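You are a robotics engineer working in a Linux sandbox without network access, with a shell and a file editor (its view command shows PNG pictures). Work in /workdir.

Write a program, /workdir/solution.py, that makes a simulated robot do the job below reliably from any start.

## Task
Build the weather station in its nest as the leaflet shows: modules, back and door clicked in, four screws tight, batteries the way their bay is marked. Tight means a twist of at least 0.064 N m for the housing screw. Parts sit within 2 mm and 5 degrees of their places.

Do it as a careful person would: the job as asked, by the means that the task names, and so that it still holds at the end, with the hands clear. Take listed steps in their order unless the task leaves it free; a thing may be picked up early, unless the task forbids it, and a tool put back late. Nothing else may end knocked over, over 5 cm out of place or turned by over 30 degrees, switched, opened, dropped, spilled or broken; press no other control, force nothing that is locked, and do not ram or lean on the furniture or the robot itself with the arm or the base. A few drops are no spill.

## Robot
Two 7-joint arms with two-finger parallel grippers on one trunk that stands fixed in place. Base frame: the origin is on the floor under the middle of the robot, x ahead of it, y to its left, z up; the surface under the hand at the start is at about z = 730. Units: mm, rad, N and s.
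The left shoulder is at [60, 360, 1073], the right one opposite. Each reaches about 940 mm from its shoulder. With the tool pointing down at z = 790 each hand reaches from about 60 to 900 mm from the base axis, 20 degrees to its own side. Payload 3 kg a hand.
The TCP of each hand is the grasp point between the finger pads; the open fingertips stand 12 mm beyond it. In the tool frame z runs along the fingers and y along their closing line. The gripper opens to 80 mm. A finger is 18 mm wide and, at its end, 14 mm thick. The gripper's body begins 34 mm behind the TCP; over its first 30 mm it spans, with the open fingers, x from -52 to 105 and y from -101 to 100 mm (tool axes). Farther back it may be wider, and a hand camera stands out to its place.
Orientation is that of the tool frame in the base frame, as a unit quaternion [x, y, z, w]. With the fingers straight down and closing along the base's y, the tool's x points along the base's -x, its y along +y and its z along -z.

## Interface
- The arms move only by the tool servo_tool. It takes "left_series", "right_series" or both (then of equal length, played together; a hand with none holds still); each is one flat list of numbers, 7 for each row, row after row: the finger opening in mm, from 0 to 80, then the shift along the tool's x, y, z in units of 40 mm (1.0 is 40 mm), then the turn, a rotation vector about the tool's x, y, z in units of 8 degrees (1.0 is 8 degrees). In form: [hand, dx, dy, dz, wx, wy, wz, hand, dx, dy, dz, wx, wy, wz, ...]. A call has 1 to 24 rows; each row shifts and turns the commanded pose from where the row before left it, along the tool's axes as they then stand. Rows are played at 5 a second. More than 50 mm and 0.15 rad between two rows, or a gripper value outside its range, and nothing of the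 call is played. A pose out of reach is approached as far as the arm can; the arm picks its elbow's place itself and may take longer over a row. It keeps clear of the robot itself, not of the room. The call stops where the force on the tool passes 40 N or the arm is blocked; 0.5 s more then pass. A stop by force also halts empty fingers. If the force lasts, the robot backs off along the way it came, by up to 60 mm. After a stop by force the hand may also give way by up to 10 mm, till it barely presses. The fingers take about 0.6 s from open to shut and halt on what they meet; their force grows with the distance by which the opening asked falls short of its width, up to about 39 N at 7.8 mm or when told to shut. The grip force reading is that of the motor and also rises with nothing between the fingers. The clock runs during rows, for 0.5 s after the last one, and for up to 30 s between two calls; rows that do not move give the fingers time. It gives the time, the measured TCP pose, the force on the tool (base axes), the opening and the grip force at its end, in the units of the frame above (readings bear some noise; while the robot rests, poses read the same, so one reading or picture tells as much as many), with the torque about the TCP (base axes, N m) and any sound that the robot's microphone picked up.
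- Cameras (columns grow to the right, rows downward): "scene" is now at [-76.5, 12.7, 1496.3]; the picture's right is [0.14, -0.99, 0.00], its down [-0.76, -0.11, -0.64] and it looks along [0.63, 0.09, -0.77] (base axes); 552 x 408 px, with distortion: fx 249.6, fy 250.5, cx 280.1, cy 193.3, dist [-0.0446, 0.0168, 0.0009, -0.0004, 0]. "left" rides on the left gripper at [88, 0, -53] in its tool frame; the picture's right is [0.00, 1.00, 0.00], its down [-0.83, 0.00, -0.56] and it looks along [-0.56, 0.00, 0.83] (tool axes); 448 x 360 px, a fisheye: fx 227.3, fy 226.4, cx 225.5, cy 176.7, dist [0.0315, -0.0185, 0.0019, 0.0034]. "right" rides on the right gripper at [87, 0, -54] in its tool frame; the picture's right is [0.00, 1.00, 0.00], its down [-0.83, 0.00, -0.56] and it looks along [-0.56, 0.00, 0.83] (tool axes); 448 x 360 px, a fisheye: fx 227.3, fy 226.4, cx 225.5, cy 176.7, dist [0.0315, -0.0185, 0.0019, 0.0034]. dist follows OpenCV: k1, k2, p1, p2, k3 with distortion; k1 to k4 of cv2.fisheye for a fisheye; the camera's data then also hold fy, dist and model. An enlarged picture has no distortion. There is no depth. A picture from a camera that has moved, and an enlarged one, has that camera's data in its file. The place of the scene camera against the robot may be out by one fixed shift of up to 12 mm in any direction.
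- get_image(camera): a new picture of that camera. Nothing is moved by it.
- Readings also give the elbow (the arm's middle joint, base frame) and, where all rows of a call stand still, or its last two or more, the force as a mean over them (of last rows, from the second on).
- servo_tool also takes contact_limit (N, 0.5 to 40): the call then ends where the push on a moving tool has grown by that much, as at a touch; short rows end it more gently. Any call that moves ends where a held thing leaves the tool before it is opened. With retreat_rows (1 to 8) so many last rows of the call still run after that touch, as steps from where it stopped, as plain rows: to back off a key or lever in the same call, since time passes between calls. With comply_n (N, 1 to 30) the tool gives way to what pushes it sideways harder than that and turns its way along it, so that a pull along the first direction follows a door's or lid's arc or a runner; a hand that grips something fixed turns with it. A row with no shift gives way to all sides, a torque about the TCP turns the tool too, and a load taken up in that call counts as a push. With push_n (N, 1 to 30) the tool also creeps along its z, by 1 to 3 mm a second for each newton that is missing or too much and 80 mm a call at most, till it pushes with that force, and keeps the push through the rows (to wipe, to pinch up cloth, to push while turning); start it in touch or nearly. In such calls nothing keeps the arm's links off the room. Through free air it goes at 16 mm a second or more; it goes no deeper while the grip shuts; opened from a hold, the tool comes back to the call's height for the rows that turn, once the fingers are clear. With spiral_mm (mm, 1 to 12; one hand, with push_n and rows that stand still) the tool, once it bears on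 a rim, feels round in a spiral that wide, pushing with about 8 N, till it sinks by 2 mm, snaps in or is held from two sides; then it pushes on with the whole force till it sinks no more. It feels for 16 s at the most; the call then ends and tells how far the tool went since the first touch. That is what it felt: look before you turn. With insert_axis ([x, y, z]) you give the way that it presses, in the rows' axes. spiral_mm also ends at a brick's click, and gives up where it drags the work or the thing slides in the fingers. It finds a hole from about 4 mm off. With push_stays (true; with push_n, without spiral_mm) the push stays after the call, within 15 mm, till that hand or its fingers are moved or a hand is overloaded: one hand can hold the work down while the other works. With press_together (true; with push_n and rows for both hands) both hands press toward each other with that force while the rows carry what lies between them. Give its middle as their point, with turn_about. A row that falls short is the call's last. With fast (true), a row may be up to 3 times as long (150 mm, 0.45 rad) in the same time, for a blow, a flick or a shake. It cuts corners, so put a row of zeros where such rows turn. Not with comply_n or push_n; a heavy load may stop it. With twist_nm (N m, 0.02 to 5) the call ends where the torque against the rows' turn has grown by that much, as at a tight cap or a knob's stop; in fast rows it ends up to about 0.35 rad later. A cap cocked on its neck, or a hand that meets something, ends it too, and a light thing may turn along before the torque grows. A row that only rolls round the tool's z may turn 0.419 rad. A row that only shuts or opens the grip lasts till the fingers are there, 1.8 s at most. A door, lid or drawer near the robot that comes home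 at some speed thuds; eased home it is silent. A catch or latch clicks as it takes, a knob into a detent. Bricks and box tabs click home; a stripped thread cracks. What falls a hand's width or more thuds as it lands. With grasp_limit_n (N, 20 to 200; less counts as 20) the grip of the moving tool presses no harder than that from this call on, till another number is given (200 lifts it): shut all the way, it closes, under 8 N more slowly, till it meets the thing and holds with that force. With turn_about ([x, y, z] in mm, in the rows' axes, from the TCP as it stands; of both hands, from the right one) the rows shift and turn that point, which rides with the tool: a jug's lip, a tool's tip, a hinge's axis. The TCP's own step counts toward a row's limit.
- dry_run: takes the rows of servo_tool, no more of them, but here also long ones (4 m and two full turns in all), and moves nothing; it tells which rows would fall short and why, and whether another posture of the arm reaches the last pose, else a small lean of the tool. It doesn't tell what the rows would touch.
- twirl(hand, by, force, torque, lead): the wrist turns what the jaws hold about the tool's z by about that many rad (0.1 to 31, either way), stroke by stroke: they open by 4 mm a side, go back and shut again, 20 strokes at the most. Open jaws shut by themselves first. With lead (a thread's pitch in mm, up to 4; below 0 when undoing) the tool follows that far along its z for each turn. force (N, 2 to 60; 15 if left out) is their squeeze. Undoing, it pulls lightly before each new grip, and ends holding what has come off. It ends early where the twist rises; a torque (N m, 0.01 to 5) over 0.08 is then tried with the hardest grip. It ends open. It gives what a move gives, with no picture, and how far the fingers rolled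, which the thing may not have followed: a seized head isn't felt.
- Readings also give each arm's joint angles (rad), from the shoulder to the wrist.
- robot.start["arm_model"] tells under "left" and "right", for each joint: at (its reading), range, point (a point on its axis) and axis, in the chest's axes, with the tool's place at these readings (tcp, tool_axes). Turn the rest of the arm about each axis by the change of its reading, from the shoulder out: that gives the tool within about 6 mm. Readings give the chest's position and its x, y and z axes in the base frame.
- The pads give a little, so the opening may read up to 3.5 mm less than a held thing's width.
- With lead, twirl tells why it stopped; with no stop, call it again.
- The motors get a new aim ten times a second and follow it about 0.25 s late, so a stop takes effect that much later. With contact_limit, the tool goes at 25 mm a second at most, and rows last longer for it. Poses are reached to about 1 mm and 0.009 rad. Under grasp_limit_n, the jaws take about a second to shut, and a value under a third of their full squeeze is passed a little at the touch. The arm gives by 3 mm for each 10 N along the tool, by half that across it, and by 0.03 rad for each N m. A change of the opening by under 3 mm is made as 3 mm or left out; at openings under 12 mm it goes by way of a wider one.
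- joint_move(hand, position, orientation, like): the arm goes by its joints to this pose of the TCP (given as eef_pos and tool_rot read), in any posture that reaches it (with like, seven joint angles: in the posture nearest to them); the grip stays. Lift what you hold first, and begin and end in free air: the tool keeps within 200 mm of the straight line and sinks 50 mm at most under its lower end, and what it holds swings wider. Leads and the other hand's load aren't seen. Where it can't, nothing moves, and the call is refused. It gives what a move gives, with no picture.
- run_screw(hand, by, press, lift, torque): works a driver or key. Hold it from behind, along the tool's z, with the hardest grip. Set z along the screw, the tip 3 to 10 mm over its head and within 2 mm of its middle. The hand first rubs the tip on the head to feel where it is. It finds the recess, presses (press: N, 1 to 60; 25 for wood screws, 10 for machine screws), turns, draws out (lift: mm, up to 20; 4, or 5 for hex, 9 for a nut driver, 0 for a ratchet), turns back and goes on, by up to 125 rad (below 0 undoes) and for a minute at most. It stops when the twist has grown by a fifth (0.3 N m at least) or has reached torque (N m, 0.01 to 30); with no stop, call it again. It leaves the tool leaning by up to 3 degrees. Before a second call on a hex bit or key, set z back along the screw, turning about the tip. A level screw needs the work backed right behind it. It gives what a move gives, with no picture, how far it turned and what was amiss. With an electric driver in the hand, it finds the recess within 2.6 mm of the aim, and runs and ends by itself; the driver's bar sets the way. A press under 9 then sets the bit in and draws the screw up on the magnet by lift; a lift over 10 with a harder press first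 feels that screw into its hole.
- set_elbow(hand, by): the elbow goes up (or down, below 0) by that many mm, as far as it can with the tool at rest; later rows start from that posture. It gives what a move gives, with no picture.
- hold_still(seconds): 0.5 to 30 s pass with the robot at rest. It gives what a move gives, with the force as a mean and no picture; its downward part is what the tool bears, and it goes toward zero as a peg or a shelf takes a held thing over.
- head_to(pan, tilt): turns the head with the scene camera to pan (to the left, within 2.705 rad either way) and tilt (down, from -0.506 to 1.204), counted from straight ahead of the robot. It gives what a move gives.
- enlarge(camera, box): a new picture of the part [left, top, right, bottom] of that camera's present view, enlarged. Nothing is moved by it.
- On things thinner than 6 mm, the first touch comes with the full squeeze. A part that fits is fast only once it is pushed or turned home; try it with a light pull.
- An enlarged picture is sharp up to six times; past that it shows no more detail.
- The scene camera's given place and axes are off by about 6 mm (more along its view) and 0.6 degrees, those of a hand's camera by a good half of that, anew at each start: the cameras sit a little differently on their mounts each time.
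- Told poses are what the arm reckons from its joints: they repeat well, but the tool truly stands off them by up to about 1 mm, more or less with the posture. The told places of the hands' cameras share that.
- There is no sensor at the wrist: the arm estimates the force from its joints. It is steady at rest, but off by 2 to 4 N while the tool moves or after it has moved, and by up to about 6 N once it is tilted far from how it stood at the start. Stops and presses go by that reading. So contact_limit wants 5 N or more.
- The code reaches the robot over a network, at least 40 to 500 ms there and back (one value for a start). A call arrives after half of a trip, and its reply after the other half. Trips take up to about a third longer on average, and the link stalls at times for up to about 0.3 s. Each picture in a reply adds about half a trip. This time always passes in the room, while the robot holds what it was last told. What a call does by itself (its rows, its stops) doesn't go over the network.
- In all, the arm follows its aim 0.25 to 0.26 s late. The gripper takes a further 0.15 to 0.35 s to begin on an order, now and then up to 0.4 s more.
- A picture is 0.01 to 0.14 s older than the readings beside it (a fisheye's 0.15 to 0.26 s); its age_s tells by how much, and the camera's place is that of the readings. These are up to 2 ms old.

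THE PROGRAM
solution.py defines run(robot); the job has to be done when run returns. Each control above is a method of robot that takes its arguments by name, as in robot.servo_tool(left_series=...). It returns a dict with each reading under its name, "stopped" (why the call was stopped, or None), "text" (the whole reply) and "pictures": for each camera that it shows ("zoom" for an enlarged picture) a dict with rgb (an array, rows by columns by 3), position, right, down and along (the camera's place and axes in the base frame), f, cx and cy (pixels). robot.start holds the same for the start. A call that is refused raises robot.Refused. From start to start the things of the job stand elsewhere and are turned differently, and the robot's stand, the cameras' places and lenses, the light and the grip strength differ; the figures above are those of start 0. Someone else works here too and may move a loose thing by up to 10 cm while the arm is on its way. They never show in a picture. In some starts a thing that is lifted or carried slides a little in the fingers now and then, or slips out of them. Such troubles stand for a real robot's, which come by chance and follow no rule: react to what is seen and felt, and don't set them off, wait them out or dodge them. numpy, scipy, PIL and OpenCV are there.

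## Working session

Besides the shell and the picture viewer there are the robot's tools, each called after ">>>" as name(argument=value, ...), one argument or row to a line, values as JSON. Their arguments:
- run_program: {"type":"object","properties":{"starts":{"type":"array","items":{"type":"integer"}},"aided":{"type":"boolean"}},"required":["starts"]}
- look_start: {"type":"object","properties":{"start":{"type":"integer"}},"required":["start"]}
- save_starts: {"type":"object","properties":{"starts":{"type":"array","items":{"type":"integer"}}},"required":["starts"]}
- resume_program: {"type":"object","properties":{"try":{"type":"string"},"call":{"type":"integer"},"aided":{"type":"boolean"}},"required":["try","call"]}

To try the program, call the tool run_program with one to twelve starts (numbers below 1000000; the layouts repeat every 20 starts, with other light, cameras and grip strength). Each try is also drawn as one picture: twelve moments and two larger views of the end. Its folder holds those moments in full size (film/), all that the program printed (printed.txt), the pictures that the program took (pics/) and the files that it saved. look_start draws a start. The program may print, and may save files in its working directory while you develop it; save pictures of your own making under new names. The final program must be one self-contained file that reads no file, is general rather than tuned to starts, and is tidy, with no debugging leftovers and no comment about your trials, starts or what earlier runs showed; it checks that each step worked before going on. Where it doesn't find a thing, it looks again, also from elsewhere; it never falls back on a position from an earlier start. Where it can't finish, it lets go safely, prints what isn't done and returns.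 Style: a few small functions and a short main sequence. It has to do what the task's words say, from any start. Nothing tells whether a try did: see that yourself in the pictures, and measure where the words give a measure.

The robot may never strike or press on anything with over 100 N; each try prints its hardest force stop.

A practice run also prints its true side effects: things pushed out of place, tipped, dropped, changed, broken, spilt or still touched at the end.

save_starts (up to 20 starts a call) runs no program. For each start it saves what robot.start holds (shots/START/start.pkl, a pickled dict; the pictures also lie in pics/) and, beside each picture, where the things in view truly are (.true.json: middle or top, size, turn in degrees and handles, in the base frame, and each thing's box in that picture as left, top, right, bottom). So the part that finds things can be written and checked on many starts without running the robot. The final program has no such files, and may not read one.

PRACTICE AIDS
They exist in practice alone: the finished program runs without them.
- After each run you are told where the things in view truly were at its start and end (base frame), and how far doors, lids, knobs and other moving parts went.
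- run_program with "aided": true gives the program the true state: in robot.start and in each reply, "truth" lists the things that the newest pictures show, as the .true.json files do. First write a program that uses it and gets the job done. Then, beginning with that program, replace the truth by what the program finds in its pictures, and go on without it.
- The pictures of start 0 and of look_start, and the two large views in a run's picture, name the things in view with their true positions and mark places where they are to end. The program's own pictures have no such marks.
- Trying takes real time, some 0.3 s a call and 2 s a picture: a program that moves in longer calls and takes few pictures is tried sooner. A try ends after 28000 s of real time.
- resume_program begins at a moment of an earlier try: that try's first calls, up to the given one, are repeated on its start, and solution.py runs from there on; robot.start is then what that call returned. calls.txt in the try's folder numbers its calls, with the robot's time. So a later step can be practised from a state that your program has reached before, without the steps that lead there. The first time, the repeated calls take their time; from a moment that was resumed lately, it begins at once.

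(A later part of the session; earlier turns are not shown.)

```bash
cd /workdir && cat src/d_*.py src/e_*.py
```

```text
# ------------------------------------------------- how each part is handled

@dataclass
class Grip:
    """Where the fingertips go on a part, to "fit" it, to "pass" it to the other hand, or only to "shift" it.

    width is the opening that is read in the hold; slack, how much higher the fingers may be held up."""
    role: str
    tips: np.ndarray
    width: float
    opening: float
    slack: float = 2.0


def fitting(point, yaw, width, frame=np.eye(4)):
    """A grip from above, with the hand either way round."""
    return [Grip("fit", frame @ hand_at(point, yaw + flip), width, min(width + 11, 80)) for flip in (0, 180)]


def tipped(along, tilt):
    """The level frame at this point of the z axis of a part that lies tipped about its x."""
    return at(z=along) @ turn(x=-tilt)


def passing(tilt, along, depth, width, yaws=(-90,)):
    """A grip from above on a tipped part, which leaves room for the grip that fits it."""
    return [Grip("pass", tipped(along, tilt) @ hand_at((0, 0, -depth), yaw), width, width + 11, 1.5) for yaw in yaws]


def resting(shape, *tilts):
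    """The shape's poses over the origin of a level top, tipped about its x by these angles."""
    outlines = [apply(turn(x=tilt), corners_of(shape))[:, 1:] for tilt in tilts]
    return [(shape, at(0, -(yz.min(0) + yz.max(0))[0] / 2, -yz[:, 1].min()) @ turn(x=tilt))
            for yz, tilt in zip(outlines, tilts)]


@dataclass
class Part:
    """stop: how far over its seat the part is let go; slack: how much higher it may be held up and yet be in.

    spin: the smallest turn about its z that leaves it the same.
    rests: the ways it may be laid out, each with what is then seen; tumbles: further ways after a fall."""
    name: str
    shape: list
    grips: list
    stop: float
    slack: float
    spin: int = 360
    rests: list = None
    tumbles: tuple = ()


glass = Part("display glass", GLASS, fitting((0, -4.7, 0.5), 90, 42.2), 10, 1.7)
backlight = Part("backlight", BACKLIGHT, fitting((0, -4.7, 0.5), 90, 42.2), 7, 1.7)
speaker = Part("speaker", SPEAKER,
               fitting((0, 0, 9.2), 0, 13) + passing(119, -5, 7, 25) + passing(180, 4, 0, 25),
               0, 2.1, spin=30, tumbles=(119, 180))
board = Part("main board", BOARD, fitting((0, 26, 3), 90, 17.2), 0, 2)
keys = Part("key block", KEYS,
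            fitting((0, 0, 6), 90, 38.7) + passing(90, -5, 4, 38.7) + passing(180, 8, 0, 11, (0,)),
            0, 1.7, spin=180, tumbles=(90, 180))
radio = Part("radio module", RADIO,
             fitting((0, 0, 5), 90, 29) + passing(90, -5.8, 6, 29) + passing(-90, -5.8, 6, 29, (90,))
             + passing(180, 6, 0, 17, (0, 180)),
             1, 1.4, tumbles=(90, -90, 180))
pressure = Part("pressure module", PRESSURE,
                fitting((0, 0, 5.4), 90, 13.2) + passing(90, -5.5, 5, 13.2) + passing(180, 3, 0, 13.2, (0,)),
                1, 1.4, spin=90, rests=resting(PRESSURE, 0, 90), tumbles=(180,))
back = Part("back", BACK, fitting((0, 10, 10), 90, 71), 1.5, 0.9)
screw = Part("screw", SCREW,
             fitting((0, 0, 11.8), 90, 6) + passing(80, -2, 1.2, 2) + passing(180, 7, 0, 2, (0,)),
             4, 2.4, spin=30, rests=[(RACKED, at(z=4))] + resting(SCREW, 80), tumbles=(0, 180))
battery = Part("battery", BATTERY, fitting((0, 0, -1.8), 90, 12.8, tipped(0, 90)),
               15.3, 1.5, rests=resting(BATTERY, 90))
door = Part("battery door", DOOR, fitting((0, 0, 2.6), 90, 2), 1.3, 1.5)
driver = Part("screwdriver", DRIVER, fitting((0, 0, 162.5), 90, 33.2) + passing(86.5, 126, 12, 28),
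              0, 0, spin=90, rests=resting(DRIVER, 86.5))


@dataclass
class Base:
    """What a part is fitted to, and its pose in the station."""
    shape: list
    pose: np.ndarray


@dataclass
class Seat:
    """A part's pose on its base, and where the fingertips are when they have clicked it home."""
    part: Part
    base: Base
    pose: np.ndarray
    press: np.ndarray = None


IN_FRONT, ON_BOARD, IN_BACK = Base(FRONT, at()), Base(BOARD, at(0, -3.15, 12.2)), Base(BACK, at(z=11))
HOUSING_SEATS = [
    Seat(glass, IN_FRONT, at(0, 15, 3.5)),
    Seat(backlight, IN_FRONT, at(0, 15, 6.5)),
    Seat(speaker, IN_FRONT, at(0, -96, 4)),
    Seat(board, IN_FRONT, ON_BOARD.pose),
    Seat(keys, ON_BOARD, at(0, 1, 1.6)),
    Seat(radio, ON_BOARD, at(0, -28, 1.6), hand_at((0, -28, 13.6), 90)),
    Seat(pressure, ON_BOARD, at(0, -55.9, 1.6), hand_at((0, -55.9, 13.6), 90)),
    Seat(back, IN_FRONT, IN_BACK.pose, hand_at((0, 20, 35), 90))]
SCREW_SEATS = [Seat(screw, IN_BACK, at(*hole, 12)) for hole in HOLES]
DOOR_SEAT = Seat(door, IN_BACK, at(0, 66.6, 21.7), hand_at((0, 66.6, 27.7), 0))
BAY_X, BAY_Y = (-9.1, 9.1), 66.5
# ------------------------------------------------- the robot

TIP = 12.0
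TABLE = 730.0
MAT = TABLE + 8
CLEAR = TABLE + 63


def camera_of(picture):
    camera = at(*picture["position"])
    camera[:3, :3] = Rotation.from_matrix(np.c_[picture["right"], picture["down"], picture["along"]]).as_matrix()
    return camera


class Camera:
    """carrier gives the told pose of what the camera rides on.

    Told poses are put right by a correction in the camera's frame, and a shift that the carrier shares."""

    def __init__(self, robot, name, carrier):
        self.robot, self.name, self.carrier = robot, name, carrier
        self.lens = robot.get_image(camera=name)["pictures"][name]
        self.mount = inv(carrier()) @ camera_of(self.lens)
        self.shift, self.correction = np.eye(4), np.eye(4)
        self.gain = balance(self.lens["rgb"])

    def look(self, points, margin):
        """An enlarged view of these points, and of margin mm round them."""
        seen = apply(inv(self.shift @ self.carrier() @ self.mount @ self.correction), np.atleast_2d(points))
        distance = norm(seen, axis=1, keepdims=True)
        if self.lens.get("model") == "fisheye":
            rays = seen[:, :2] / norm(seen[:, :2], axis=1, keepdims=True) * np.arccos(seen[:, 2:] / distance)
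        else:
            rays = seen[:, :2] / seen[:, 2:]
        centre, size = np.array([self.lens["cx"], self.lens["cy"]]), np.array(self.lens["rgb"].shape[1::-1])
        low = np.clip(centre + self.lens["f"] * (rays - margin / distance).min(0), 0, size - 40)
        high = np.clip(centre + self.lens["f"] * (rays + margin / distance).max(0), low + 40, size)
        picture = self.robot.enlarge(camera=self.name, box=[int(v) for v in (*low, *high)])["pictures"]["zoom"]
        return View(tones(balanced(picture["rgb"], self.gain)), self.shift @ camera_of(picture) @ self.correction,
                    picture["f"], (picture["cx"], picture["cy"]))


@dataclass
class Load:
    """A held part, and its pose in the tool frame: now, and as it was gripped."""
    part: Part
    grip: Grip
    pose: np.ndarray
    gripped: np.ndarray = None

    @property
    def slip(self):
        """Where the fingertips ought to be on the part, seen from where they are."""
        return at(z=-TIP) @ self.pose @ self.grip.tips

    @property
    def on_end(self):
        """Whether it is held so that it would topple if it were set down."""
        return self.part is driver and self.grip.role == "fit"

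    def corners(self):
        return apply(self.pose, corners_of(self.part.shape))


class Arm:
    def __init__(self, cell, name, side):
        self.cell, self.name, self.side = cell, name, side
        self.shoulder = np.array([60, 360 * side, 1073])
        self.camera = Camera(cell.robot, name, self.told_pose)
        self.jaws, self.load, self.posture = min(self.width, 80), None, None

    def reading(self, name):
        return self.cell.reply[f"{self.name}_{name}"]

    def told_pose(self):
        pose = at(*self.reading("eef_pos"))
        pose[:3, :3] = Rotation.from_quat(self.reading("tool_rot")).as_matrix()
        return pose

    @property
    def pose(self):
        return self.camera.shift @ self.told_pose()

    @property
    def width(self):
        return self.reading("opening")

    @property
    def other(self):
        return self.cell.arms[self.side > 0]

    @property
    def wound_up(self):
        """Whether the shoulder's joints have drifted far from the posture that they first had at home."""
        return bool(self.posture) and abs(self.reading("joint angles")[2] - self.posture[2]) > 0.6

    @property
    def wrist(self):
        """How far the wrist is turned from the middle of its range, counted as a yaw."""
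        return self.side * (np.degrees(self.reading("joint angles")[6]) + 45)

    def bearing(self, tool):
        dx, dy, _ = tool[:3, 3] - self.shoulder
        return np.degrees(np.arctan2(dy, dx))

    def easy_yaw(self, tool):
        """The yaw in the middle of the wrist's range, with the tool at this place."""
        return self.bearing(tool) - 45 * self.side

    def twist(self, tool):
        return abs(wrap(yaw_of(tool) - self.easy_yaw(tool)))

    def stretch(self, tool):
        """How far the arm's wrist is from its shoulder."""
        wrist = apply(tool, [0, 0, -207]) - self.shoulder
        along = wrist @ tool[:3, 2]
        return np.hypot(along, norm(wrist - along * tool[:3, 2]) - 88)

    def outline(self):
        """Corners of the fingertips, then points round the gripper's body."""
        body = rect(104, 202) + rect(104, 70) + rect(50, 60, 80)
        return np.vstack([prism("", rect(18, self.jaws + 28), TIP).corners, prism("", body, -34).corners])

    def reaches(self, tool, margin=0):
        """Whether the tool gets there, clear of the mat, the walls, and the leaflet and tall boxes behind the mat."""
        x, y, z = (apply(tool, self.outline()) - (*self.cell.station[:2, 3], TABLE)).T
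        room = np.minimum(195 + 0.78 * z, 212 + np.maximum(y + 405, 0)) - margin
        return 220 < self.stretch(tool) < 712 and (x < room).all() and abs(y + 40).max() < 650 and z[4:].min() > 16

    def within_reach(self, tool):
        """That pose, moved toward the middle of the arm's room till the tool gets there."""
        inward = np.r_[(430, 250 * self.side) - tool[:2, 3], 0]
        nearer = [at(*inward * share) @ tool for share in np.linspace(0, 1, 100)]
        return next((tool for tool in nearer if self.reaches(tool, 15)), nearer[-1])

    def overhang(self, tool):
        """How far the hand, turned like this, and its load hang below the TCP."""
        corners = np.vstack([self.outline(), self.load.corners()]) if self.load else self.outline()
        return -(corners @ tool[2, :3]).min()

    def clear_height(self, tool):
        return CLEAR + self.overhang(tool)

    def over(self, tool):
        """That pose, raised to the height at which hand and load clear the work."""
        return at(z=self.clear_height(tool) - tool[2, 3]) @ tool

    def play(self, rows, **options):
        series = [float(value) for row in rows for value in (self.jaws, *row)]
        return self.cell.call("servo_tool", **{self.name + "_series": series}, **options)

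    def move(self, *goals, unwind=False):
        """Goes through these poses in straight lines; with unwind, to the last one the wrist's easy way round."""
        def station(pose, yaw_near):
            lean, yaw = lean_and_yaw(pose @ DOWN)
            return np.r_[pose[:3, 3], lean[:2], wrap(yaw, yaw_near)]

        path = [station(self.pose, self.easy_yaw(self.pose) + self.wrist)]
        for goal in goals:
            end = station(goal, path[-1][5])
            if unwind and abs(end[5] - self.easy_yaw(goal)) > 186:
                end = station(goal, self.easy_yaw(goal))
            way = end - path[-1]
            rows = int(max(norm(way[:3]) / 45, (norm(way[3:5]) + abs(way[5])) / 8.3)) + 1
            path += list(np.linspace(path[-1], end, rows + 1)[1:])
        poses = [at(*p[:3]) @ turn(*p[3:5]) @ turn(z=p[5]) @ DOWN for p in path]
        steps = [inv(a) @ b for a, b in zip(poses, poses[1:])]
        rows = [np.r_[step[:3, 3] / 40, rotvec(step) / 8] for step in steps] + [np.zeros(6)] * min(len(steps), 3)
        options = dict(contact_limit=30) if self.cell.wary else {}
        for k in range(0, len(rows), 24):
            if stopped := self.play(rows[k:k + 24], **options)["stopped"]:
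                self.cell.wary |= "force" in stopped
                raise Trouble(f"the {self.name} hand was stopped: {stopped}")

    def is_at(self, goal):
        error = inv(goal) @ self.pose
        return norm(error[:3, 3]) < 4 and norm(rotvec(error)) < 2

    def go(self, *goals, unwind=False):
        """Moves, and makes sure that the hand arrives."""
        self.move(*goals, unwind=unwind)
        for _ in range(4):
            if not self.is_at(goals[-1]):
                self.move(goals[-1])
        if not self.is_at(goals[-1]):
            raise Trouble(f"the {self.name} hand fell short of its aim")

    def rise(self):
        if (missing := self.clear_height(self.pose) - self.pose[2, 3]) > 5:
            self.go(at(z=missing) @ self.pose)

    def in_the_open(self, tool):
        """That pose, moved away from what stands behind the work, and with a load also from the bench's edge.

        The screwdriver, which would bounce farthest, is kept over the middle of the bench."""
        x = tool[0, 3] - self.cell.station[0, 3]
        least = self.load and (0 if self.load.part is driver else -100)
        return at(x=np.clip(x, least, 95) - x) @ tool

    def fly(self, goal):
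        """Goes to a pose over the top of the work; far moves and turns are made in the open."""
        self.rise()
        start, level = self.pose, max(self.clear_height(self.pose), self.clear_height(goal), goal[2, 3])
        low, high = (at(z=np.clip(level - start[2, 3], 0, most)) @ start for most in (5, None))
        path = [high, at(z=level - goal[2, 3]) @ goal, goal]
        if norm(rotvec(inv(start) @ goal)) > 10 or norm((goal - start)[:2, 3]) > 80 or self.twist(goal) > 150:
            path = [low, *map(self.in_the_open, [low] + path), goal]
        self.go(*[b for a, b in zip([start] + path, path) if not np.allclose(a, b)] or [goal], unwind=True)

    def travel(self, goal):
        if not self.other.load:
            self.other.park()
        self.fly(goal)

    def park(self):
        """Takes the hand out of the way, a load not beyond the mat, and unwinds the shoulder there."""
        home = self.in_the_open(hand_at((380, (330 if self.load else 520) * self.side, 950), -30 * self.side))
        if not self.is_at(home):
            self.fly(home)
        self.posture = self.posture or list(self.reading("joint angles"))
        if self.wound_up:
            with contextlib.suppress(self.cell.robot.Refused):
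                self.cell.call("joint_move", hand=self.name, position=self.reading("eef_pos"),
                               orientation=self.reading("tool_rot"), like=self.posture)

    def lower(self, goal, start, up=UP):
        """Goes in short steps from start mm before the goal to it; gives how far before it the hand was held up."""
        self.go(at(*up * start) @ goal)
        for height in np.linspace(start, 0, int(start / 3.5) + 2)[1:]:
            self.move(at(*up * height) @ goal)
            left = (self.pose - goal)[:3, 3] @ up
            if left > height + 2:
                break
        if left > height + 1:
            self.move(at(*up * (left - height)) @ self.pose)
        return left

    def press(self):
        """Pushes harder by steps till a catch clicks, easing off whatever would drag the work sideways."""
        start = self.pose
        for options in [dict(push_n=force) for force in (8, 14, 20, 25, 30, 30)] + [{}, {}]:
            if not self.cell.clicked:
                force = np.array(self.reading("contact_force"))
                dx, dy, _ = ((start - self.pose)[:3, 3] + 0.15 * force) @ start[:3, :3]
                self.play([np.array([dx, dy, 0 if options else 1.2, 0, 0, 0]) / 40] + [np.zeros(6)] * 5, **options)

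    def roll(self, angle, step):
        rows = int(abs(angle) / step) + 1
        self.play([np.array([0, 0, 0, 0, 0, angle / rows / 8])] * rows)

    def grip(self, jaws):
        self.jaws = jaws
        self.play([np.zeros(6)])

    def holds(self):
        return bool(self.load) and self.width > 0.6

    def close_on(self, part, grip, pose):
        """Shuts the fingers, which centre the part and square it up, and notes how it then lies in them."""
        self.grip(0)
        slip = Load(part, grip, inv(self.pose) @ pose).slip
        held = at(slip[0, 3], 0, slip[2, 3] + TIP) @ turn(y=rotvec(slip)[1]) @ inv(grip.tips)
        self.load = Load(part, grip, held, held)
        if not max(0.75 * grip.width - 1, 0.6) < self.width < grip.opening - 6:
            self.release()
            raise Trouble(f"the {part.name} was not gripped")

    def release(self):
        self.load = None
        self.grip(min(self.width + 10, 80))

    def look(self, points, margin):
        view = self.camera.look(points, margin)
        view.hide(fingers(self.width), self.pose)
        return view

    def check_load(self, *details):
        """Measures how the part really lies in the fingers, looking closely at these points of it.

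        Tells whether that is known; of a tiny part, which shows little, the grip itself tells enough."""
        load, shape = self.load, self.load.part.shape
        if not self.holds():
            raise Trouble(f"the {load.part.name} has slipped out")
        views = [self.look(apply(self.pose @ load.pose, points), 12) for points in (corners_of(shape), *details)]
        for view in views:
            view.camera = self.camera.mount @ self.camera.correction
        slides = [at(), at(z=5), at(z=10), turn(x=2), turn(x=-2), turn(y=4), turn(y=-4), turn(y=12), turn(y=-12)]
        guesses = [load.gripped] + [slide @ load.pose for slide in slides if not is_tiny(shape)]
        pose, quality = best_fit(views, shape, guesses, np.array([0.4, 0.2, 1.2, 0.4, 2, 0.6]))
        if clear := quality > (0.5 if is_tiny(shape) else 0.35):
            load.pose = pose
        return clear or is_tiny(shape)


class Cell:
    """The robot, and what it knows of the workplace."""

    def __init__(self, robot):
        self.robot, self.clicked, self.wary, self.placing = robot, False, False, None
        self.station = self.origin = at(570, 0, TABLE + 15)
        self.seated, self.blocked, self.last_seen, self.first_taken = [], [], {}, {}
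        self.call("head_to", pan=0, tilt=0.8)
        self.head = Camera(robot, "scene", at)
        self.arms = [Arm(self, "left", 1), Arm(self, "right", -1)]

    @property
    def latched(self):
        """Whether a catch has clicked since the part in work was last brought to its seat."""
        return bool(self.placing) and self.clicked

    def call(self, tool, **arguments):
        self.reply = getattr(self.robot, tool)(**arguments)
        self.clicked |= "snap" in self.reply["text"]
        return self.reply

    def park(self):
        for arm in sorted(self.arms, key=lambda arm: -arm.pose[2, 3]):
            arm.park()
```

```bash
cd /workdir && cat src/f_*.py
```

```text
# ------------------------------------------------- finding things

def square(middle, half):
    return np.array([(*corner, 0) for corner in rect(2 * half, 2 * half)]) + middle


def middle_of(shape, pose):
    return apply(pose, extent(shape)[0])


def in_nest(cell, points, margin=0):
    return (abs(apply(inv(cell.station), points)[..., :2]) < (50 + margin, 125 + margin)).all(-1)


def hover(arm, point, yaw, extra=0.0, aside=np.eye(4)):
    """Brings the hand over a point, or as near to that as it gets."""
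    tool = hand_at((*point[:2], 0), yaw) @ aside
    arm.travel(arm.within_reach(at(z=arm.clear_height(tool) + extra) @ tool))


def feel_level(arm, station):
    """How much higher than expected the shut fingers meet the nest's plate."""
    tool = hand_at(apply(station, (-48, 40, TIP + 1.3)), 0)
    arm.grip(0)
    arm.travel(at(z=50) @ tool)
    excess = arm.lower(at(z=-6) @ tool, 15) - 6
    arm.rise()
    return excess


def spot_station(cell):
    cell.park()
    view = cell.head.look(square(cell.station[:3, 3], 330), 0)
    return best_match(view, NEST, [cell.station @ turn(z=yaw) for yaw in range(-40, 41, 4)], 220)


def get_bearings(cell):
    """Finds the station, and corrects each camera and hand so that all of them have it at the same place."""
    seen = cell.station = spot_station(cell)
    for arm in cell.arms:
        arm.grip(60)
        hover(arm, cell.station[:3, 3], 0, 130)
        view = arm.look(apply(cell.station, corners_of(NEST)), 50)
        rough = best_match(view, NEST, [cell.station @ turn(z=yaw) for yaw in range(-6, 7, 2)], 60)
        views = [view for yaw in (0, -90, -180) for view in close_views(arm, FRONT, rough, yaw * arm.side)]
        correction, station = calibrate(views, rough)
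        if fit(views, FRONT, station, np.ones(6))[1] < 0.5:
            raise Trouble("the station is not seen clearly")
        if arm is cell.arms[0]:
            cell.station = cell.origin = station
        excess = feel_level(arm, station) * UP
        arm.camera.correction = arm.camera.correction @ at(*excess @ views[0].camera[:3, :3]) @ correction
        arm.camera.shift = at(*(cell.station - station)[:3, 3] - excess) @ arm.camera.shift
    cell.head.shift = at(*(cell.station - seen)[:3, 3]) @ cell.head.shift


@dataclass
class Sighting:
    """What is seen of a part, where, and how sure that is."""
    shape: list
    pose: np.ndarray
    score: float = 0.0

    @property
    def middle(self):
        return middle_of(self.shape, self.pose)


def likeliest(sightings, count):
    """The best of these that lie apart."""
    best = []
    for new in sorted(sightings, key=lambda sighting: -sighting.score):
        if len(best) < count and all(norm((new.middle - old.middle)[:2]) > 8 for old in best):
            best.append(new)
    return best


def leeway(shape):
    """How far a guess at a loose thing may be out. A tiny one shows too little to tell its height and slant."""
    return np.array([4, 4, 0.1, 0.3, 0.3, 8] if is_tiny(shape) else [4, 4, 3, 3, 3, 6])


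def sightings(cell, view, part, spots, reach, fallen):
    """Where round the spots the view seems to show a loose part of this kind.

    One that may have fallen may lie any way up, and on the station."""
    view = copy.deepcopy(view)
    view.hide(FLOOR, at(*cell.station[:3, 3]))
    for other, pose in cell.seated:
        if other is part:
            view.hide(part.shape, cell.station @ pose)
    for name, other in cell.last_seen.items():
        if name != part.name:
            view.hide(other.shape, other.pose)
    rests, places = part.rests or resting(part.shape, 0), [(*spot[:2], MAT) for spot in spots]
    if fallen:
        rests = rests + resting(part.shape, *part.tumbles)
        places += [(x, y, z + dz) for x, y, z in places if in_nest(cell, (x, y, z), reach) for dz in (14, 28, 42)]
    else:
        view.image[view.draw(NEST, cell.station)[0] == 0] = np.nan
    found = []
    for shape, rest in rests:
        yaws = range(0, 360, 4 if is_long(shape) else 10)
        matches = [Sighting(shape, pose, score) for place in places for score, pose in
                   search(view, shape, [at(*place) @ turn(z=yaw) @ rest for yaw in yaws], reach)]
        for seen in likeliest(matches, 25):
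            on_station = fallen and in_nest(cell, seen.middle, 10) and part is not door
            seen.score *= 0.8 if on_station and not is_tiny(shape) else aloneness(view, shape, seen.pose)
            found += [seen] * (shape is not RACKED or not on_station)
    if fallen and part is door:
        traces = trace(view, DOOR, [cell.station @ at(z=35) @ turn(z=yaw) for yaw in range(0, 180, 4)], 115)
        on_back = [Sighting(DOOR, pose, score) for score, pose in traces if in_nest(cell, pose[:3, 3], -12)]
        found += likeliest(on_back, 4)
    found = sorted(found, key=lambda seen: -seen.score)[:12]
    for seen in found:
        seen.score *= np.sqrt(fit([view], seen.shape, seen.pose, np.array([3, 3, 3, 4, 4, 6]), (3, 2, 1.2, 0.8))[1])
    return found


def likely_spots(cell, part, fallen):
    """Where the part was last, then where the head's camera seems to show it, then all over the bench.

    That camera hardly shows a tiny part, which is first looked for in front of the station."""
    if part.name in cell.last_seen:
        yield cell.last_seen[part.name].middle
        del cell.last_seen[part.name]
    tiles = [apply(cell.station, (x, y, -7)) for y in (0, -220, 220, -440, 440) for x in (-110, 110)]
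    if is_tiny(part.shape):
        yield tiles[0]
    cell.park()
    views = [cell.head.look(square(tile, 115 + extent(part.shape)[1]), 0) for tile in tiles]
    found = [seen for view, tile in zip(views, tiles) for seen in sightings(cell, view, part, [tile], 115, fallen)]
    yield from [seen.middle for seen in likeliest(found, 3)] + tiles


def close_views(arm, shape, pose, yaw):
    """Two views of a thing, or of each end of a long one, with the hand turned as it will work there."""
    corners, middle = corners_of(shape), extent(shape)[0]
    length = np.eye(3)[np.ptp(corners, axis=0).argmax()] * (np.ptp(corners, axis=0).max() / 2 - 25)
    views = []
    for spot in apply(pose, [middle - length, middle + length] if is_long(shape) else [middle]):
        for extra, aside in ((20, at(-55, 25)), (0, at())):
            hover(arm, spot, yaw, extra, aside)
            views.append(arm.look(spot, 48))
    return views


def varied(shape, pose, moves):
    pivot = at(*middle_of(shape, pose))
    return [pivot @ move @ inv(pivot) @ pose for move in moves]


def identify(views, guess, eye):
    """Checks in close views what was seen from the eye; it may lie higher or lower, and aslant unless it is tiny.

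    The back's label and bay have the door's outline, but are not plain as it is."""
    shape, middle = guess.shape, guess.middle
    sight = (middle - eye) / (middle - eye)[2]
    tilts = [(0, 0)] if is_tiny(shape) else [(0, 0), (14, 0), (-14, 0), (0, 14), (0, -14)]
    moves = [at(*dz * sight) @ turn(*tilt) for tilt in tilts for dz in (0, -8, 8, 4, -4)]
    pose, quality = best_fit(views, shape, varied(shape, guess.pose, moves), leeway(shape))
    if is_tiny(shape):
        alone = np.mean([aloneness(view, shape, pose) for view in views])
        return Sighting(shape, pose, 1.7 * quality * alone + min(guess.score, 0.3) / 2)
    moves = [at(), at(4), at(-4), at(0, 4), at(0, -4), turn(z=12), turn(z=-12)]
    for _ in range(2):
        pose = best_fit(views, shape, varied(shape, pose, moves), leeway(shape))[0]
    plain = shape is not DOOR or np.mean([evenness(view.image[view.draw(shape, pose)[0] >= 0]) for view in views])
    return Sighting(shape, pose, agreement(views, shape, pose) * min(plain / 0.88, 1))


def is_real(cell, seen):
    """Whether a sighting is sure enough, and lies on the bench or the nest and not in them.

    Little else passes for a long thing, so less is asked of that."""
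    corners = apply(seen.pose, corners_of(seen.shape))
    ground = np.where(in_nest(cell, corners), cell.station[2, 3], TABLE)
    return seen.score > (0.33 if is_long(seen.shape) else 0.5) and (corners[:, 2] > ground - 4).all()


def unspun(cell, part, pose):
    """Of the poses that look alike: a battery's with its grip on top, and the door's that is turned as it last was."""
    before = cell.last_seen[part.name].pose if part.name in cell.last_seen else cell.station
    step, toward = (2, UP) if part is battery else (180 if part is door else 360, before[:3, 1])
    return max((pose @ turn(z=spin) for spin in range(0, 360, step)), key=lambda pose: pose[:3, 1] @ toward)


def look_round(cell, part, spot, fallen, thorough):
    """The part if it lies near this spot, and views of what lies round it."""
    arm = min(cell.arms, key=lambda arm: norm(spot - arm.shoulder))
    aside = -70 * arm.side * thorough
    hover(arm, spot, arm.bearing(at(*spot)) + aside, 90)
    wide = arm.look(square(spot, 115 + extent(part.shape)[1]), 0)
    guesses = [cell.last_seen[part.name]] if part.name in cell.last_seen else []
    guesses += sightings(cell, wide, part, patch(spot, 80, 80).reshape(-1, 3), 42, fallen)
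    least, count = (0.04, 5) if thorough else (0.08, 3)
    for guess in likeliest([guess for guess in guesses if guess.score > least], count):
        views = close_views(arm, guess.shape, guess.pose, arm.bearing(at(*guess.middle)) + aside)
        rivals = [identify(views, rival, wide.camera[:3, 3]) for rival in guesses
                  if norm((rival.middle - guess.middle)[:2]) < 12]
        if sure := [seen for seen in rivals if is_real(cell, seen)]:
            seen = max(sure, key=lambda seen: seen.score + 0.06 * seen.pose[2, 2] * (not is_tiny(seen.shape)))
            seen.pose = unspun(cell, part, seen.pose)
            cell.last_seen[part.name] = Sighting(seen.shape, seen.pose)
            for view in [wide, *views]:
                view.hide(seen.shape, seen.pose)
            return seen, [wide, *views]


def find(cell, part):
    """Searches the bench; a second search is made from another side, and follows up fainter signs."""
    for thorough in (False, True):
        fallen = thorough or part.name in cell.first_taken
        for spot in likely_spots(cell, part, fallen):
            if found := look_round(cell, part, spot, fallen, thorough):
                return found
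    raise Lost(f"no {part.name} is to be found")


def locate(arm, seat, yaw):
    """Measures the seat's base from where the hand will work; gives the seat's pose."""
    cell, base = arm.cell, seat.base
    guess = cell.station @ base.pose
    shape, pose = (base.shape, guess) if is_long(seat.part.shape) else (seat.part.shape, guess @ seat.pose)
    views = close_views(arm, shape, pose, yaw)
    moves = [at(*aside) @ turn(z=angle) for aside in [(0, 0)] + disc(7)[::4] for angle in (0, -4, 4)]
    freedom = np.array([3, 3, 1.5, 0.2, 0.2, 1])
    pose, quality = best_fit(views, base.shape, varied(base.shape, guess, moves), freedom, enough=0.5)
    if quality < 0.4:
        cell.station = spot_station(cell)
        raise Trouble("the station is not where it was")
    cell.station = pose @ inv(base.pose)
    return pose @ seat.pose
```

```bash
cd /workdir && cat src/g_*.py
```

```text
# ------------------------------------------------- handling things

@dataclass
class Way:
    """A way to pick a part up; placer is the arm that will then fit it, if it needn't be shifted first."""
    part: Part
    shape: list
    pose: np.ndarray
    grip: Grip
    arm: Arm
    pitch: float
    placer: Arm = None

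    @property
    def tool(self):
        tips = self.pose @ self.grip.tips
        corner = 9 * abs(np.sin(np.radians(self.pitch)))
        return at(z=corner) @ hand_at(tips[:3, 3], yaw_of(tips)) @ turn(y=self.pitch) @ at(z=-TIP)

    @property
    def last_grip(self):
        return self.grip if self.grip.role == "fit" else self.part.grips[0]


def placing_tool(arm, part, held, goal):
    """The tool's pose that brings a part held like this to the goal, the easiest way round."""
    turns = (0, 180) if part.spin <= 180 else (0,)
    return min((goal @ turn(z=yaw) @ inv(held) for yaw in turns), key=arm.twist)


def planned_tool(arm, way, goal):
    return placing_tool(arm, way.part, at(z=TIP) @ inv(way.last_grip.tips), goal)


def shifting_grips(seen):
    """Grips from above all round a part, whichever way it lies, in which both pads meet it where it is widest."""
    corners = apply(seen.pose, corners_of(seen.shape))
    heading = np.degrees(np.arctan2(seen.pose[1, 0], seen.pose[0, 0]))
    for yaw in range(0, 360, 10):
        frame = hand_at((*seen.middle[:2], corners[:, 2].min() + 1), heading + yaw)
        x, y, z = apply(inv(frame), corners).T
        sides = x[y < y.min() + 0.5], x[y > y.max() - 0.5]
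        for along in np.linspace(-1, 1, 7) * (0.3 * np.ptp(x) + 4):
            if np.ptp(y) < 70 and all(side.min() - 6.5 < along < side.max() + 6.5 for side in sides):
                tips = frame @ at(along, (y.min() + y.max()) / 2)
                yield Grip("shift", inv(seen.pose) @ tips, 0, np.ptp(y) + 9, max(np.ptp(z) / 2, 1.5))


def ways_to_take(cell, part, seen, goal, margin=0):
    grips = [(grip, spin) for grip in part.grips for spin in range(0, 360, part.spin)]
    for (grip, spin), arm in itertools.product(grips + [(grip, 0) for grip in shifting_grips(seen)], cell.arms):
        pose = seen.pose @ turn(z=spin)
        upright = -(pose @ grip.tips)[2, 2]
        ways = (Way(part, seen.shape, pose, grip, arm, pitch) for pitch in (0, 10, -10, 20, -20, 30, -30))
        if way := upright > 0.9 and next((way for way in ways if arm.reaches(way.tool, margin)), None):
            placer, least = {"fit": (arm, 0.99), "pass": (arm.other, 0.96)}.get(grip.role, (None, 2))
            if upright > least and not way.pitch and placer.reaches(planned_tool(placer, way, goal)):
                way.placer = placer
            yield way


def ways_far_back(cell, part, seen, goal):
    """Ways to a part between the things that stand behind the mat: the bench must be bare under the hand."""
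    cell.park()
    view = cell.head.look(square(seen.middle, 180), 0)
    view.hide(seen.shape, seen.pose)
    for way in ways_to_take(cell, part, seen, goal, -80):
        under = np.vstack([square((x, y, TABLE), 12) for x, y, _ in apply(way.tool, way.arm.outline())])
        behind = under[under[:, 0] > cell.station[0, 3] + 190]
        if not len(behind) or share_of([view], behind, "wood") == 1:
            yield way


def finger_room(way, height):
    """Points in the room that the open fingers need at this height over their tips; they thicken upward."""
    offsets = way.grip.opening / 2 + np.linspace(-1, 15 + 0.56 * height, 9)
    return apply(way.tool, [(x, y, TIP - height) for x in range(-10, 11, 5) for y in np.r_[offsets, -offsets]])


def crowding(way, views):
    """The share of the room for the fingers that other things take up."""
    cell, tips = way.arm.cell, finger_room(way, 0)
    knuckles = np.vstack([finger_room(way, height) for height in (8, 16, 24, 32)])
    bottom = apply(way.pose, corners_of(way.shape))[:, 2].min()
    for name, other in cell.last_seen.items():
        points = apply(inv(other.pose), knuckles)
        inside = [((points > solid.corners.min(0)) & (points < solid.corners.max(0))).all(1) for solid in other.shape]
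        if name != way.part.name and np.any(inside):
            return 0.5
    low = [colour for colour, top in (("wood", 0), ("mat", MAT - 2), ("cream", MAT + 10)) if top < bottom + 4]
    return 1 - share_of(views, tips, *low) + (bottom < MAT + 4) * in_nest(cell, tips, 6).mean()


def effort(way, views, goals):
    """Lower for ways that lead straight to the goals, with room for the fingers and an easy wrist."""
    tool, placer, cell = way.tool, way.placer, way.arm.cell
    failures = sum((tool[:3, 1] @ other[:3, 1]) ** 4 for other in cell.blocked if norm((tool - other)[:3, 3]) < 15)
    crowded = crowding(way, views)
    cost = (min(10 * np.sqrt(crowded), 4.5) + 10 * crowded + 3 * failures + abs(way.pitch) / 20
            + (way.arm.twist(tool) / 180) ** 4)
    if not placer:
        off_middle = norm((apply(tool, (0, 0, TIP)) - middle_of(way.shape, way.pose))[:2])
        return cost + 2 + way.arm.stretch(tool) / 1000 + way.grip.opening / 100 + off_middle / 25
    ends = [planned_tool(placer, way, goal) for goal in goals]
    return (cost + (placer.twist(ends[0]) / 180) ** 4 + max(map(placer.stretch, [tool, *ends])) / 1000
            + 0.5 * np.mean([not placer.reaches(end) for end in ends]))


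def choose(cell, part, goals):
    """Finds a part and a way to bring it to the first goal; if it lies badly, it is moved elsewhere first.

    Where the fingers have no room, it is drawn away from the station's side, or from within it to its middle."""
    for _ in range(4):
        seen, views = find(cell, part)
        ways = list(ways_to_take(cell, part, seen, goals[0]))
        failures = sum(norm(tool[:2, 3] - seen.middle[:2]) < extent(seen.shape)[1] + 10 for tool in cell.blocked)
        if in_nest(cell, seen.middle, 40) and seen.shape is not RACKED and (failures > 2 or not ways):
            across = apply(inv(cell.station), seen.middle)[0]
            drag(cell, seen.middle, cell.station[:3, 0] * (-across if abs(across) < 25 else 45 * np.sign(across)))
            continue
        if not (ways := ways or list(ways_far_back(cell, part, seen, goals[0]))):
            raise Lost(f"the {part.name} lies where no hand can take it")
        way = min(ways, key=lambda way: effort(way, views, goals))
        if way.placer and not in_nest(cell, seen.middle):
            return way
        spots = free_spots(cell, part, seen.pose)
        take(way)
        lay_aside(way.arm, spots)
    raise Trouble(f"the {part.name} can't be brought to lie well")


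def drag(cell, middle, shift):
    """Sets the shut fingers on the part that has its middle there, and draws it along."""
    arm = min(cell.arms, key=lambda arm: norm(middle - arm.shoulder))
    tool = hand_at(middle + TIP * UP, arm.easy_yaw(at(*middle)))
    arm.grip(0)
    arm.travel(arm.over(tool))
    arm.lower(tool, 25)
    arm.play([np.r_[shift @ tool[:3, :3] / 40 / 20, 0, 0, 0]] * 20, push_n=6)
    arm.rise()
    cell.blocked.clear()


def take(way):
    """Measures the part anew from where the hand will grip it, and lifts it."""
    arm, part = way.arm, way.part
    arm.grip(way.grip.opening)
    views = close_views(arm, way.shape, way.pose, yaw_of(way.tool))
    before = middle_of(way.shape, way.pose)
    way.pose, quality = fit(views, way.shape, way.pose, leeway(way.shape) * 0.6)
    if quality < 0.25 or norm(middle_of(way.shape, way.pose) - before) > 6:
        raise Trouble(f"the {part.name} is no longer where it was")
    arm.travel(arm.over(way.tool))
    arm.cell.blocked.append(way.tool)
    height = np.ptp(apply(way.pose, corners_of(part.shape))[:, 2])
    if arm.lower(way.tool, max(height + 10, 32)) > way.grip.slack or norm(arm.reading("contact_force")[:2]) > 10:
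        raise Trouble(f"the fingers have no room at the {part.name}")
    arm.close_on(part, way.grip, way.pose)
    arm.cell.blocked.pop()
    if arm.cell.latched:
        raise Trouble(f"the {part.name} has clicked in after all")
    arm.cell.first_taken.setdefault(part.name, way)
    arm.rise()
    arm.check_load()


def free_spots(cell, part, pose=None):
    """Spots of bare mat, each with the room that there is round it."""
    cell.park()
    view = cell.head.look(apply(cell.station, [(x, y, -7) for x in (-190, 150) for y in (-420, 420)]), 60)
    if pose is not None:
        view.hide(part.shape, pose)
    rings = [prism("", disc(radius), 0).corners for radius in np.arange(3, extent(part.shape)[1] + 45, 3)]
    spots = [apply(cell.station, (x, y, -7)) for x in range(-150, 101, 25) for y in range(-375, 376, 25)]
    return [(spot, np.cumprod([share_of([view], spot + ring, "mat") for ring in rings]).mean()) for spot in spots]


def set_down(arm, spots):
    """Lays the load on the freest spot that both hands reach."""
    def tool_at(spot):
        tool = hand_at(spot, arm.easy_yaw(at(*spot))) @ turn(y=np.clip(-rotvec(arm.load.slip)[1], -18, 18))
        return at(z=arm.overhang(tool)) @ tool

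    def cost(choice):
        stretch = max(hand.stretch(tool_at(choice[0])) for hand in arm.cell.arms)
        return -choice[1] + max(stretch - 600, 0) / 10000 + (stretch > 690)

    lay(arm, tool_at(min(spots, key=cost)[0]))


def lay(arm, tool):
    """Lowers the load till it lies, about where the tool has this pose, and lets go."""
    arm.travel(arm.over(tool))
    arm.lower(at(z=-1) @ tool, 14)
    let_go(arm)
    arm.rise()


def let_go(arm):
    arm.cell.last_seen[arm.load.part.name] = Sighting(arm.load.part.shape, arm.pose @ arm.load.pose)
    arm.release()


def hand_over(giver, grip):
    """The hand with the grip for passing is held level; the other one meets it from above, or from across."""
    taker, part = giver.other, giver.load.part
    level_arm, level_grip = (taker, grip) if grip.role == "pass" else (giver, giver.load.grip)
    level = turn(x=-90 * level_arm.side) @ hand_at((0, 0, 0), -90 * level_arm.side)
    meeting = giver.in_the_open(at(z=930)) @ level @ inv(level_grip.tips)
    giver.travel(meeting @ inv(giver.load.pose))
    giver.move(meeting @ inv(giver.load.pose))
    pose = giver.pose @ giver.load.pose
    tool = pose @ grip.tips @ at(z=-TIP)
    taker.grip(grip.opening)
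    taker.travel(tool @ at(z=-60))
    try:
        if taker.lower(tool, 20, -tool[:3, 2]) > grip.slack:
            raise Trouble(f"the fingers have no room at the {part.name}")
        taker.close_on(part, grip, pose)
        giver.release()
    finally:
        empty = giver if taker.load else taker
        empty.go(empty.pose @ at(x=8))
        empty.go(empty.pose @ at(z=-60))
        empty.park()


def fetch(way):
    take(way)
    if way.placer is not way.arm:
        hand_over(way.arm, way.last_grip)


def put_back(arm):
    """Lays the load down where it lay at first."""
    way = arm.cell.first_taken[arm.load.part.name]
    if arm.wound_up:
        arm.park()
    arm.check_load()
    if arm.load.on_end:
        hand_over(arm, driver.grips[-1])
        arm = arm.other
    tool = way.pose @ inv(arm.load.pose)
    if arm.load.grip.role != "fit":
        tool = hand_at((*tool[:2, 3], MAT + arm.overhang(DOWN)), yaw_of(tool))
    lay(arm, tool)


def lay_aside(arm, spots=None):
    """Long things go back where they came from, if they lay well there; others go onto a free spot."""
    if arm.load.on_end or (is_long(arm.load.part.shape) and arm.cell.first_taken[arm.load.part.name].placer):
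        put_back(arm)
    else:
        set_down(arm, spots or free_spots(arm.cell, arm.load.part))


def bring_over(arm, goal):
    """Carries the load over its goal; gives the tool's pose that puts it there.

    The load is checked askew, so that the edges of the housing aren't taken for its own; the door, which has
    the back's colour, in front of the station."""
    part = arm.load.part
    tool = at(x=-75 * (part is door)) @ placing_tool(arm, part, arm.load.pose, goal)
    arm.travel(arm.over(min((tool @ turn(z=yaw) for yaw in (-15, 15)), key=arm.twist)))
    clear = arm.check_load()
    slip = arm.load.slip
    if not clear or abs(slip[0, 3]) > 5 or abs(slip[2, 3]) > 3 or norm(rotvec(slip)) > 7:
        raise Trouble(f"the {part.name} has slid in the fingers")
    tool = placing_tool(arm, part, arm.load.pose, goal)
    arm.go(arm.over(tool))
    return tool


@dataclass
class Placing:
    """The hand that has been down at a seat with its part, its yaw there, and the strokes made on a screw."""
    arm: Arm
    yaw: float
    strokes: int = 0
    failed: bool = False


def insert(arm, goal):
    """Lowers the load into its seat; where it is held up, it is lifted and aimed anew."""
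    part, cell = arm.load.part, arm.cell
    cell.clicked = False
    for aside in [(0, 0)] * 2 + disc(0.8)[::6] + disc(1.6)[2::4]:
        tool = at(*aside, part.stop - 1.5) @ bring_over(arm, goal)
        cell.placing = Placing(arm, yaw_of(tool))
        if arm.lower(tool, 16) - 1.5 < part.slack or cell.clicked:
            return
    raise Trouble(f"the {part.name} does not go in")


def slant_in(arm, goal):
    """Lowers a battery plus end first, and slides that end up to the wall so that the other one clears the rim."""
    insert(arm, goal @ at(z=-2.2) @ turn(x=7))
    arm.move(at(*goal[:3, 2] * 4.8) @ arm.pose)


def lift_out(cell, goal):
    """Grips a battery by its minus end, which hangs on the bay's rim; from there it can't be pressed home."""
    tips = [hand_at(apply(goal, (0, 0, -19)) + 11 * UP, yaw) for yaw in (-90, 90)]
    arm = min(cell.arms, key=lambda arm: arm.stretch(tips[0]))
    tips, pose = min(tips, key=arm.twist), at(z=7) @ goal @ turn(x=17)
    arm.grip(64)
    arm.travel(arm.over(tips))
    arm.lower(tips @ at(z=-TIP), 20)
    arm.close_on(battery, Grip("shift", inv(pose) @ tips, 0, 64), pose)


def click_home(arm, seat, goal):
    """Presses a part home with the shut fingers; tells whether it clicked, which it may do only as they leave."""
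    tips = goal @ inv(seat.pose) @ seat.press
    tool = min((tips @ turn(z=yaw) @ at(z=-TIP) for yaw in (0, 180)), key=arm.twist)
    arm.rise()
    arm.grip(0)
    arm.travel(arm.over(tool))
    if arm.lower(tool, 16) > 8 and seat.part is battery:
        arm.rise()
        lift_out(arm.cell, goal)
    else:
        arm.press()
        arm.rise()
    return arm.cell.clicked


def thread(placing, goal):
    """Turns a screw most of the way in with the fingers, three quarters of a turn at a time."""
    arm, tool = placing.arm, hand_at(goal[:3, 3] + (14.5 + TIP) * UP, placing.yaw)
    if norm((arm.pose - tool)[:3, 3]) > 10:
        arm.grip(16)
        arm.travel(arm.over(tool))
        arm.lower(tool, 14)
    while placing.strokes < 6:
        arm.roll(arm.wrist - 135, 23)
        arm.go(hand_at(tool[:3, 3], yaw_of(arm.pose)))
        arm.grip(0)
        if not 4.5 < arm.width < 9:
            return False
        placing.strokes += 1
        arm.roll(270, 15)
        arm.release()
    return True


def settle(placing, part, goal):
    """Tells whether a part without a catch is seen to lie in its seat, and square.

    A panel that hangs on the seat's rim can't be gripped there, so it is drawn toward the seat, and downhill."""
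    arm, shape = placing.arm, part.shape
    for _ in range(6):
        arm.rise()
        arm.grip(50)
        views = close_views(arm, shape, goal, placing.yaw)
        guesses = [goal] + [goal @ at(*aside, 3) for aside in disc(4)[::6]]
        pose = best_fit(views, shape, guesses, np.array([2, 2, 1.5, 1, 1, 2]), enough=1)[0]
        offsets = apply(pose, corners_of(shape)) - apply(goal, corners_of(shape))
        seen, aside, slope = agreement(views, shape, pose) > 0.35, offsets.mean(0)[:2], pose[:2, 2]
        seated = norm(aside) < 2.7 and offsets[:, 2].max() < 3.6
        if seated or not seen or part not in (glass, backlight):
            return seen and seated
        drag(arm.cell, middle_of(shape, pose), np.r_[2.5 * slope / (norm(slope) + 0.01) - aside, 0])
    return False
```

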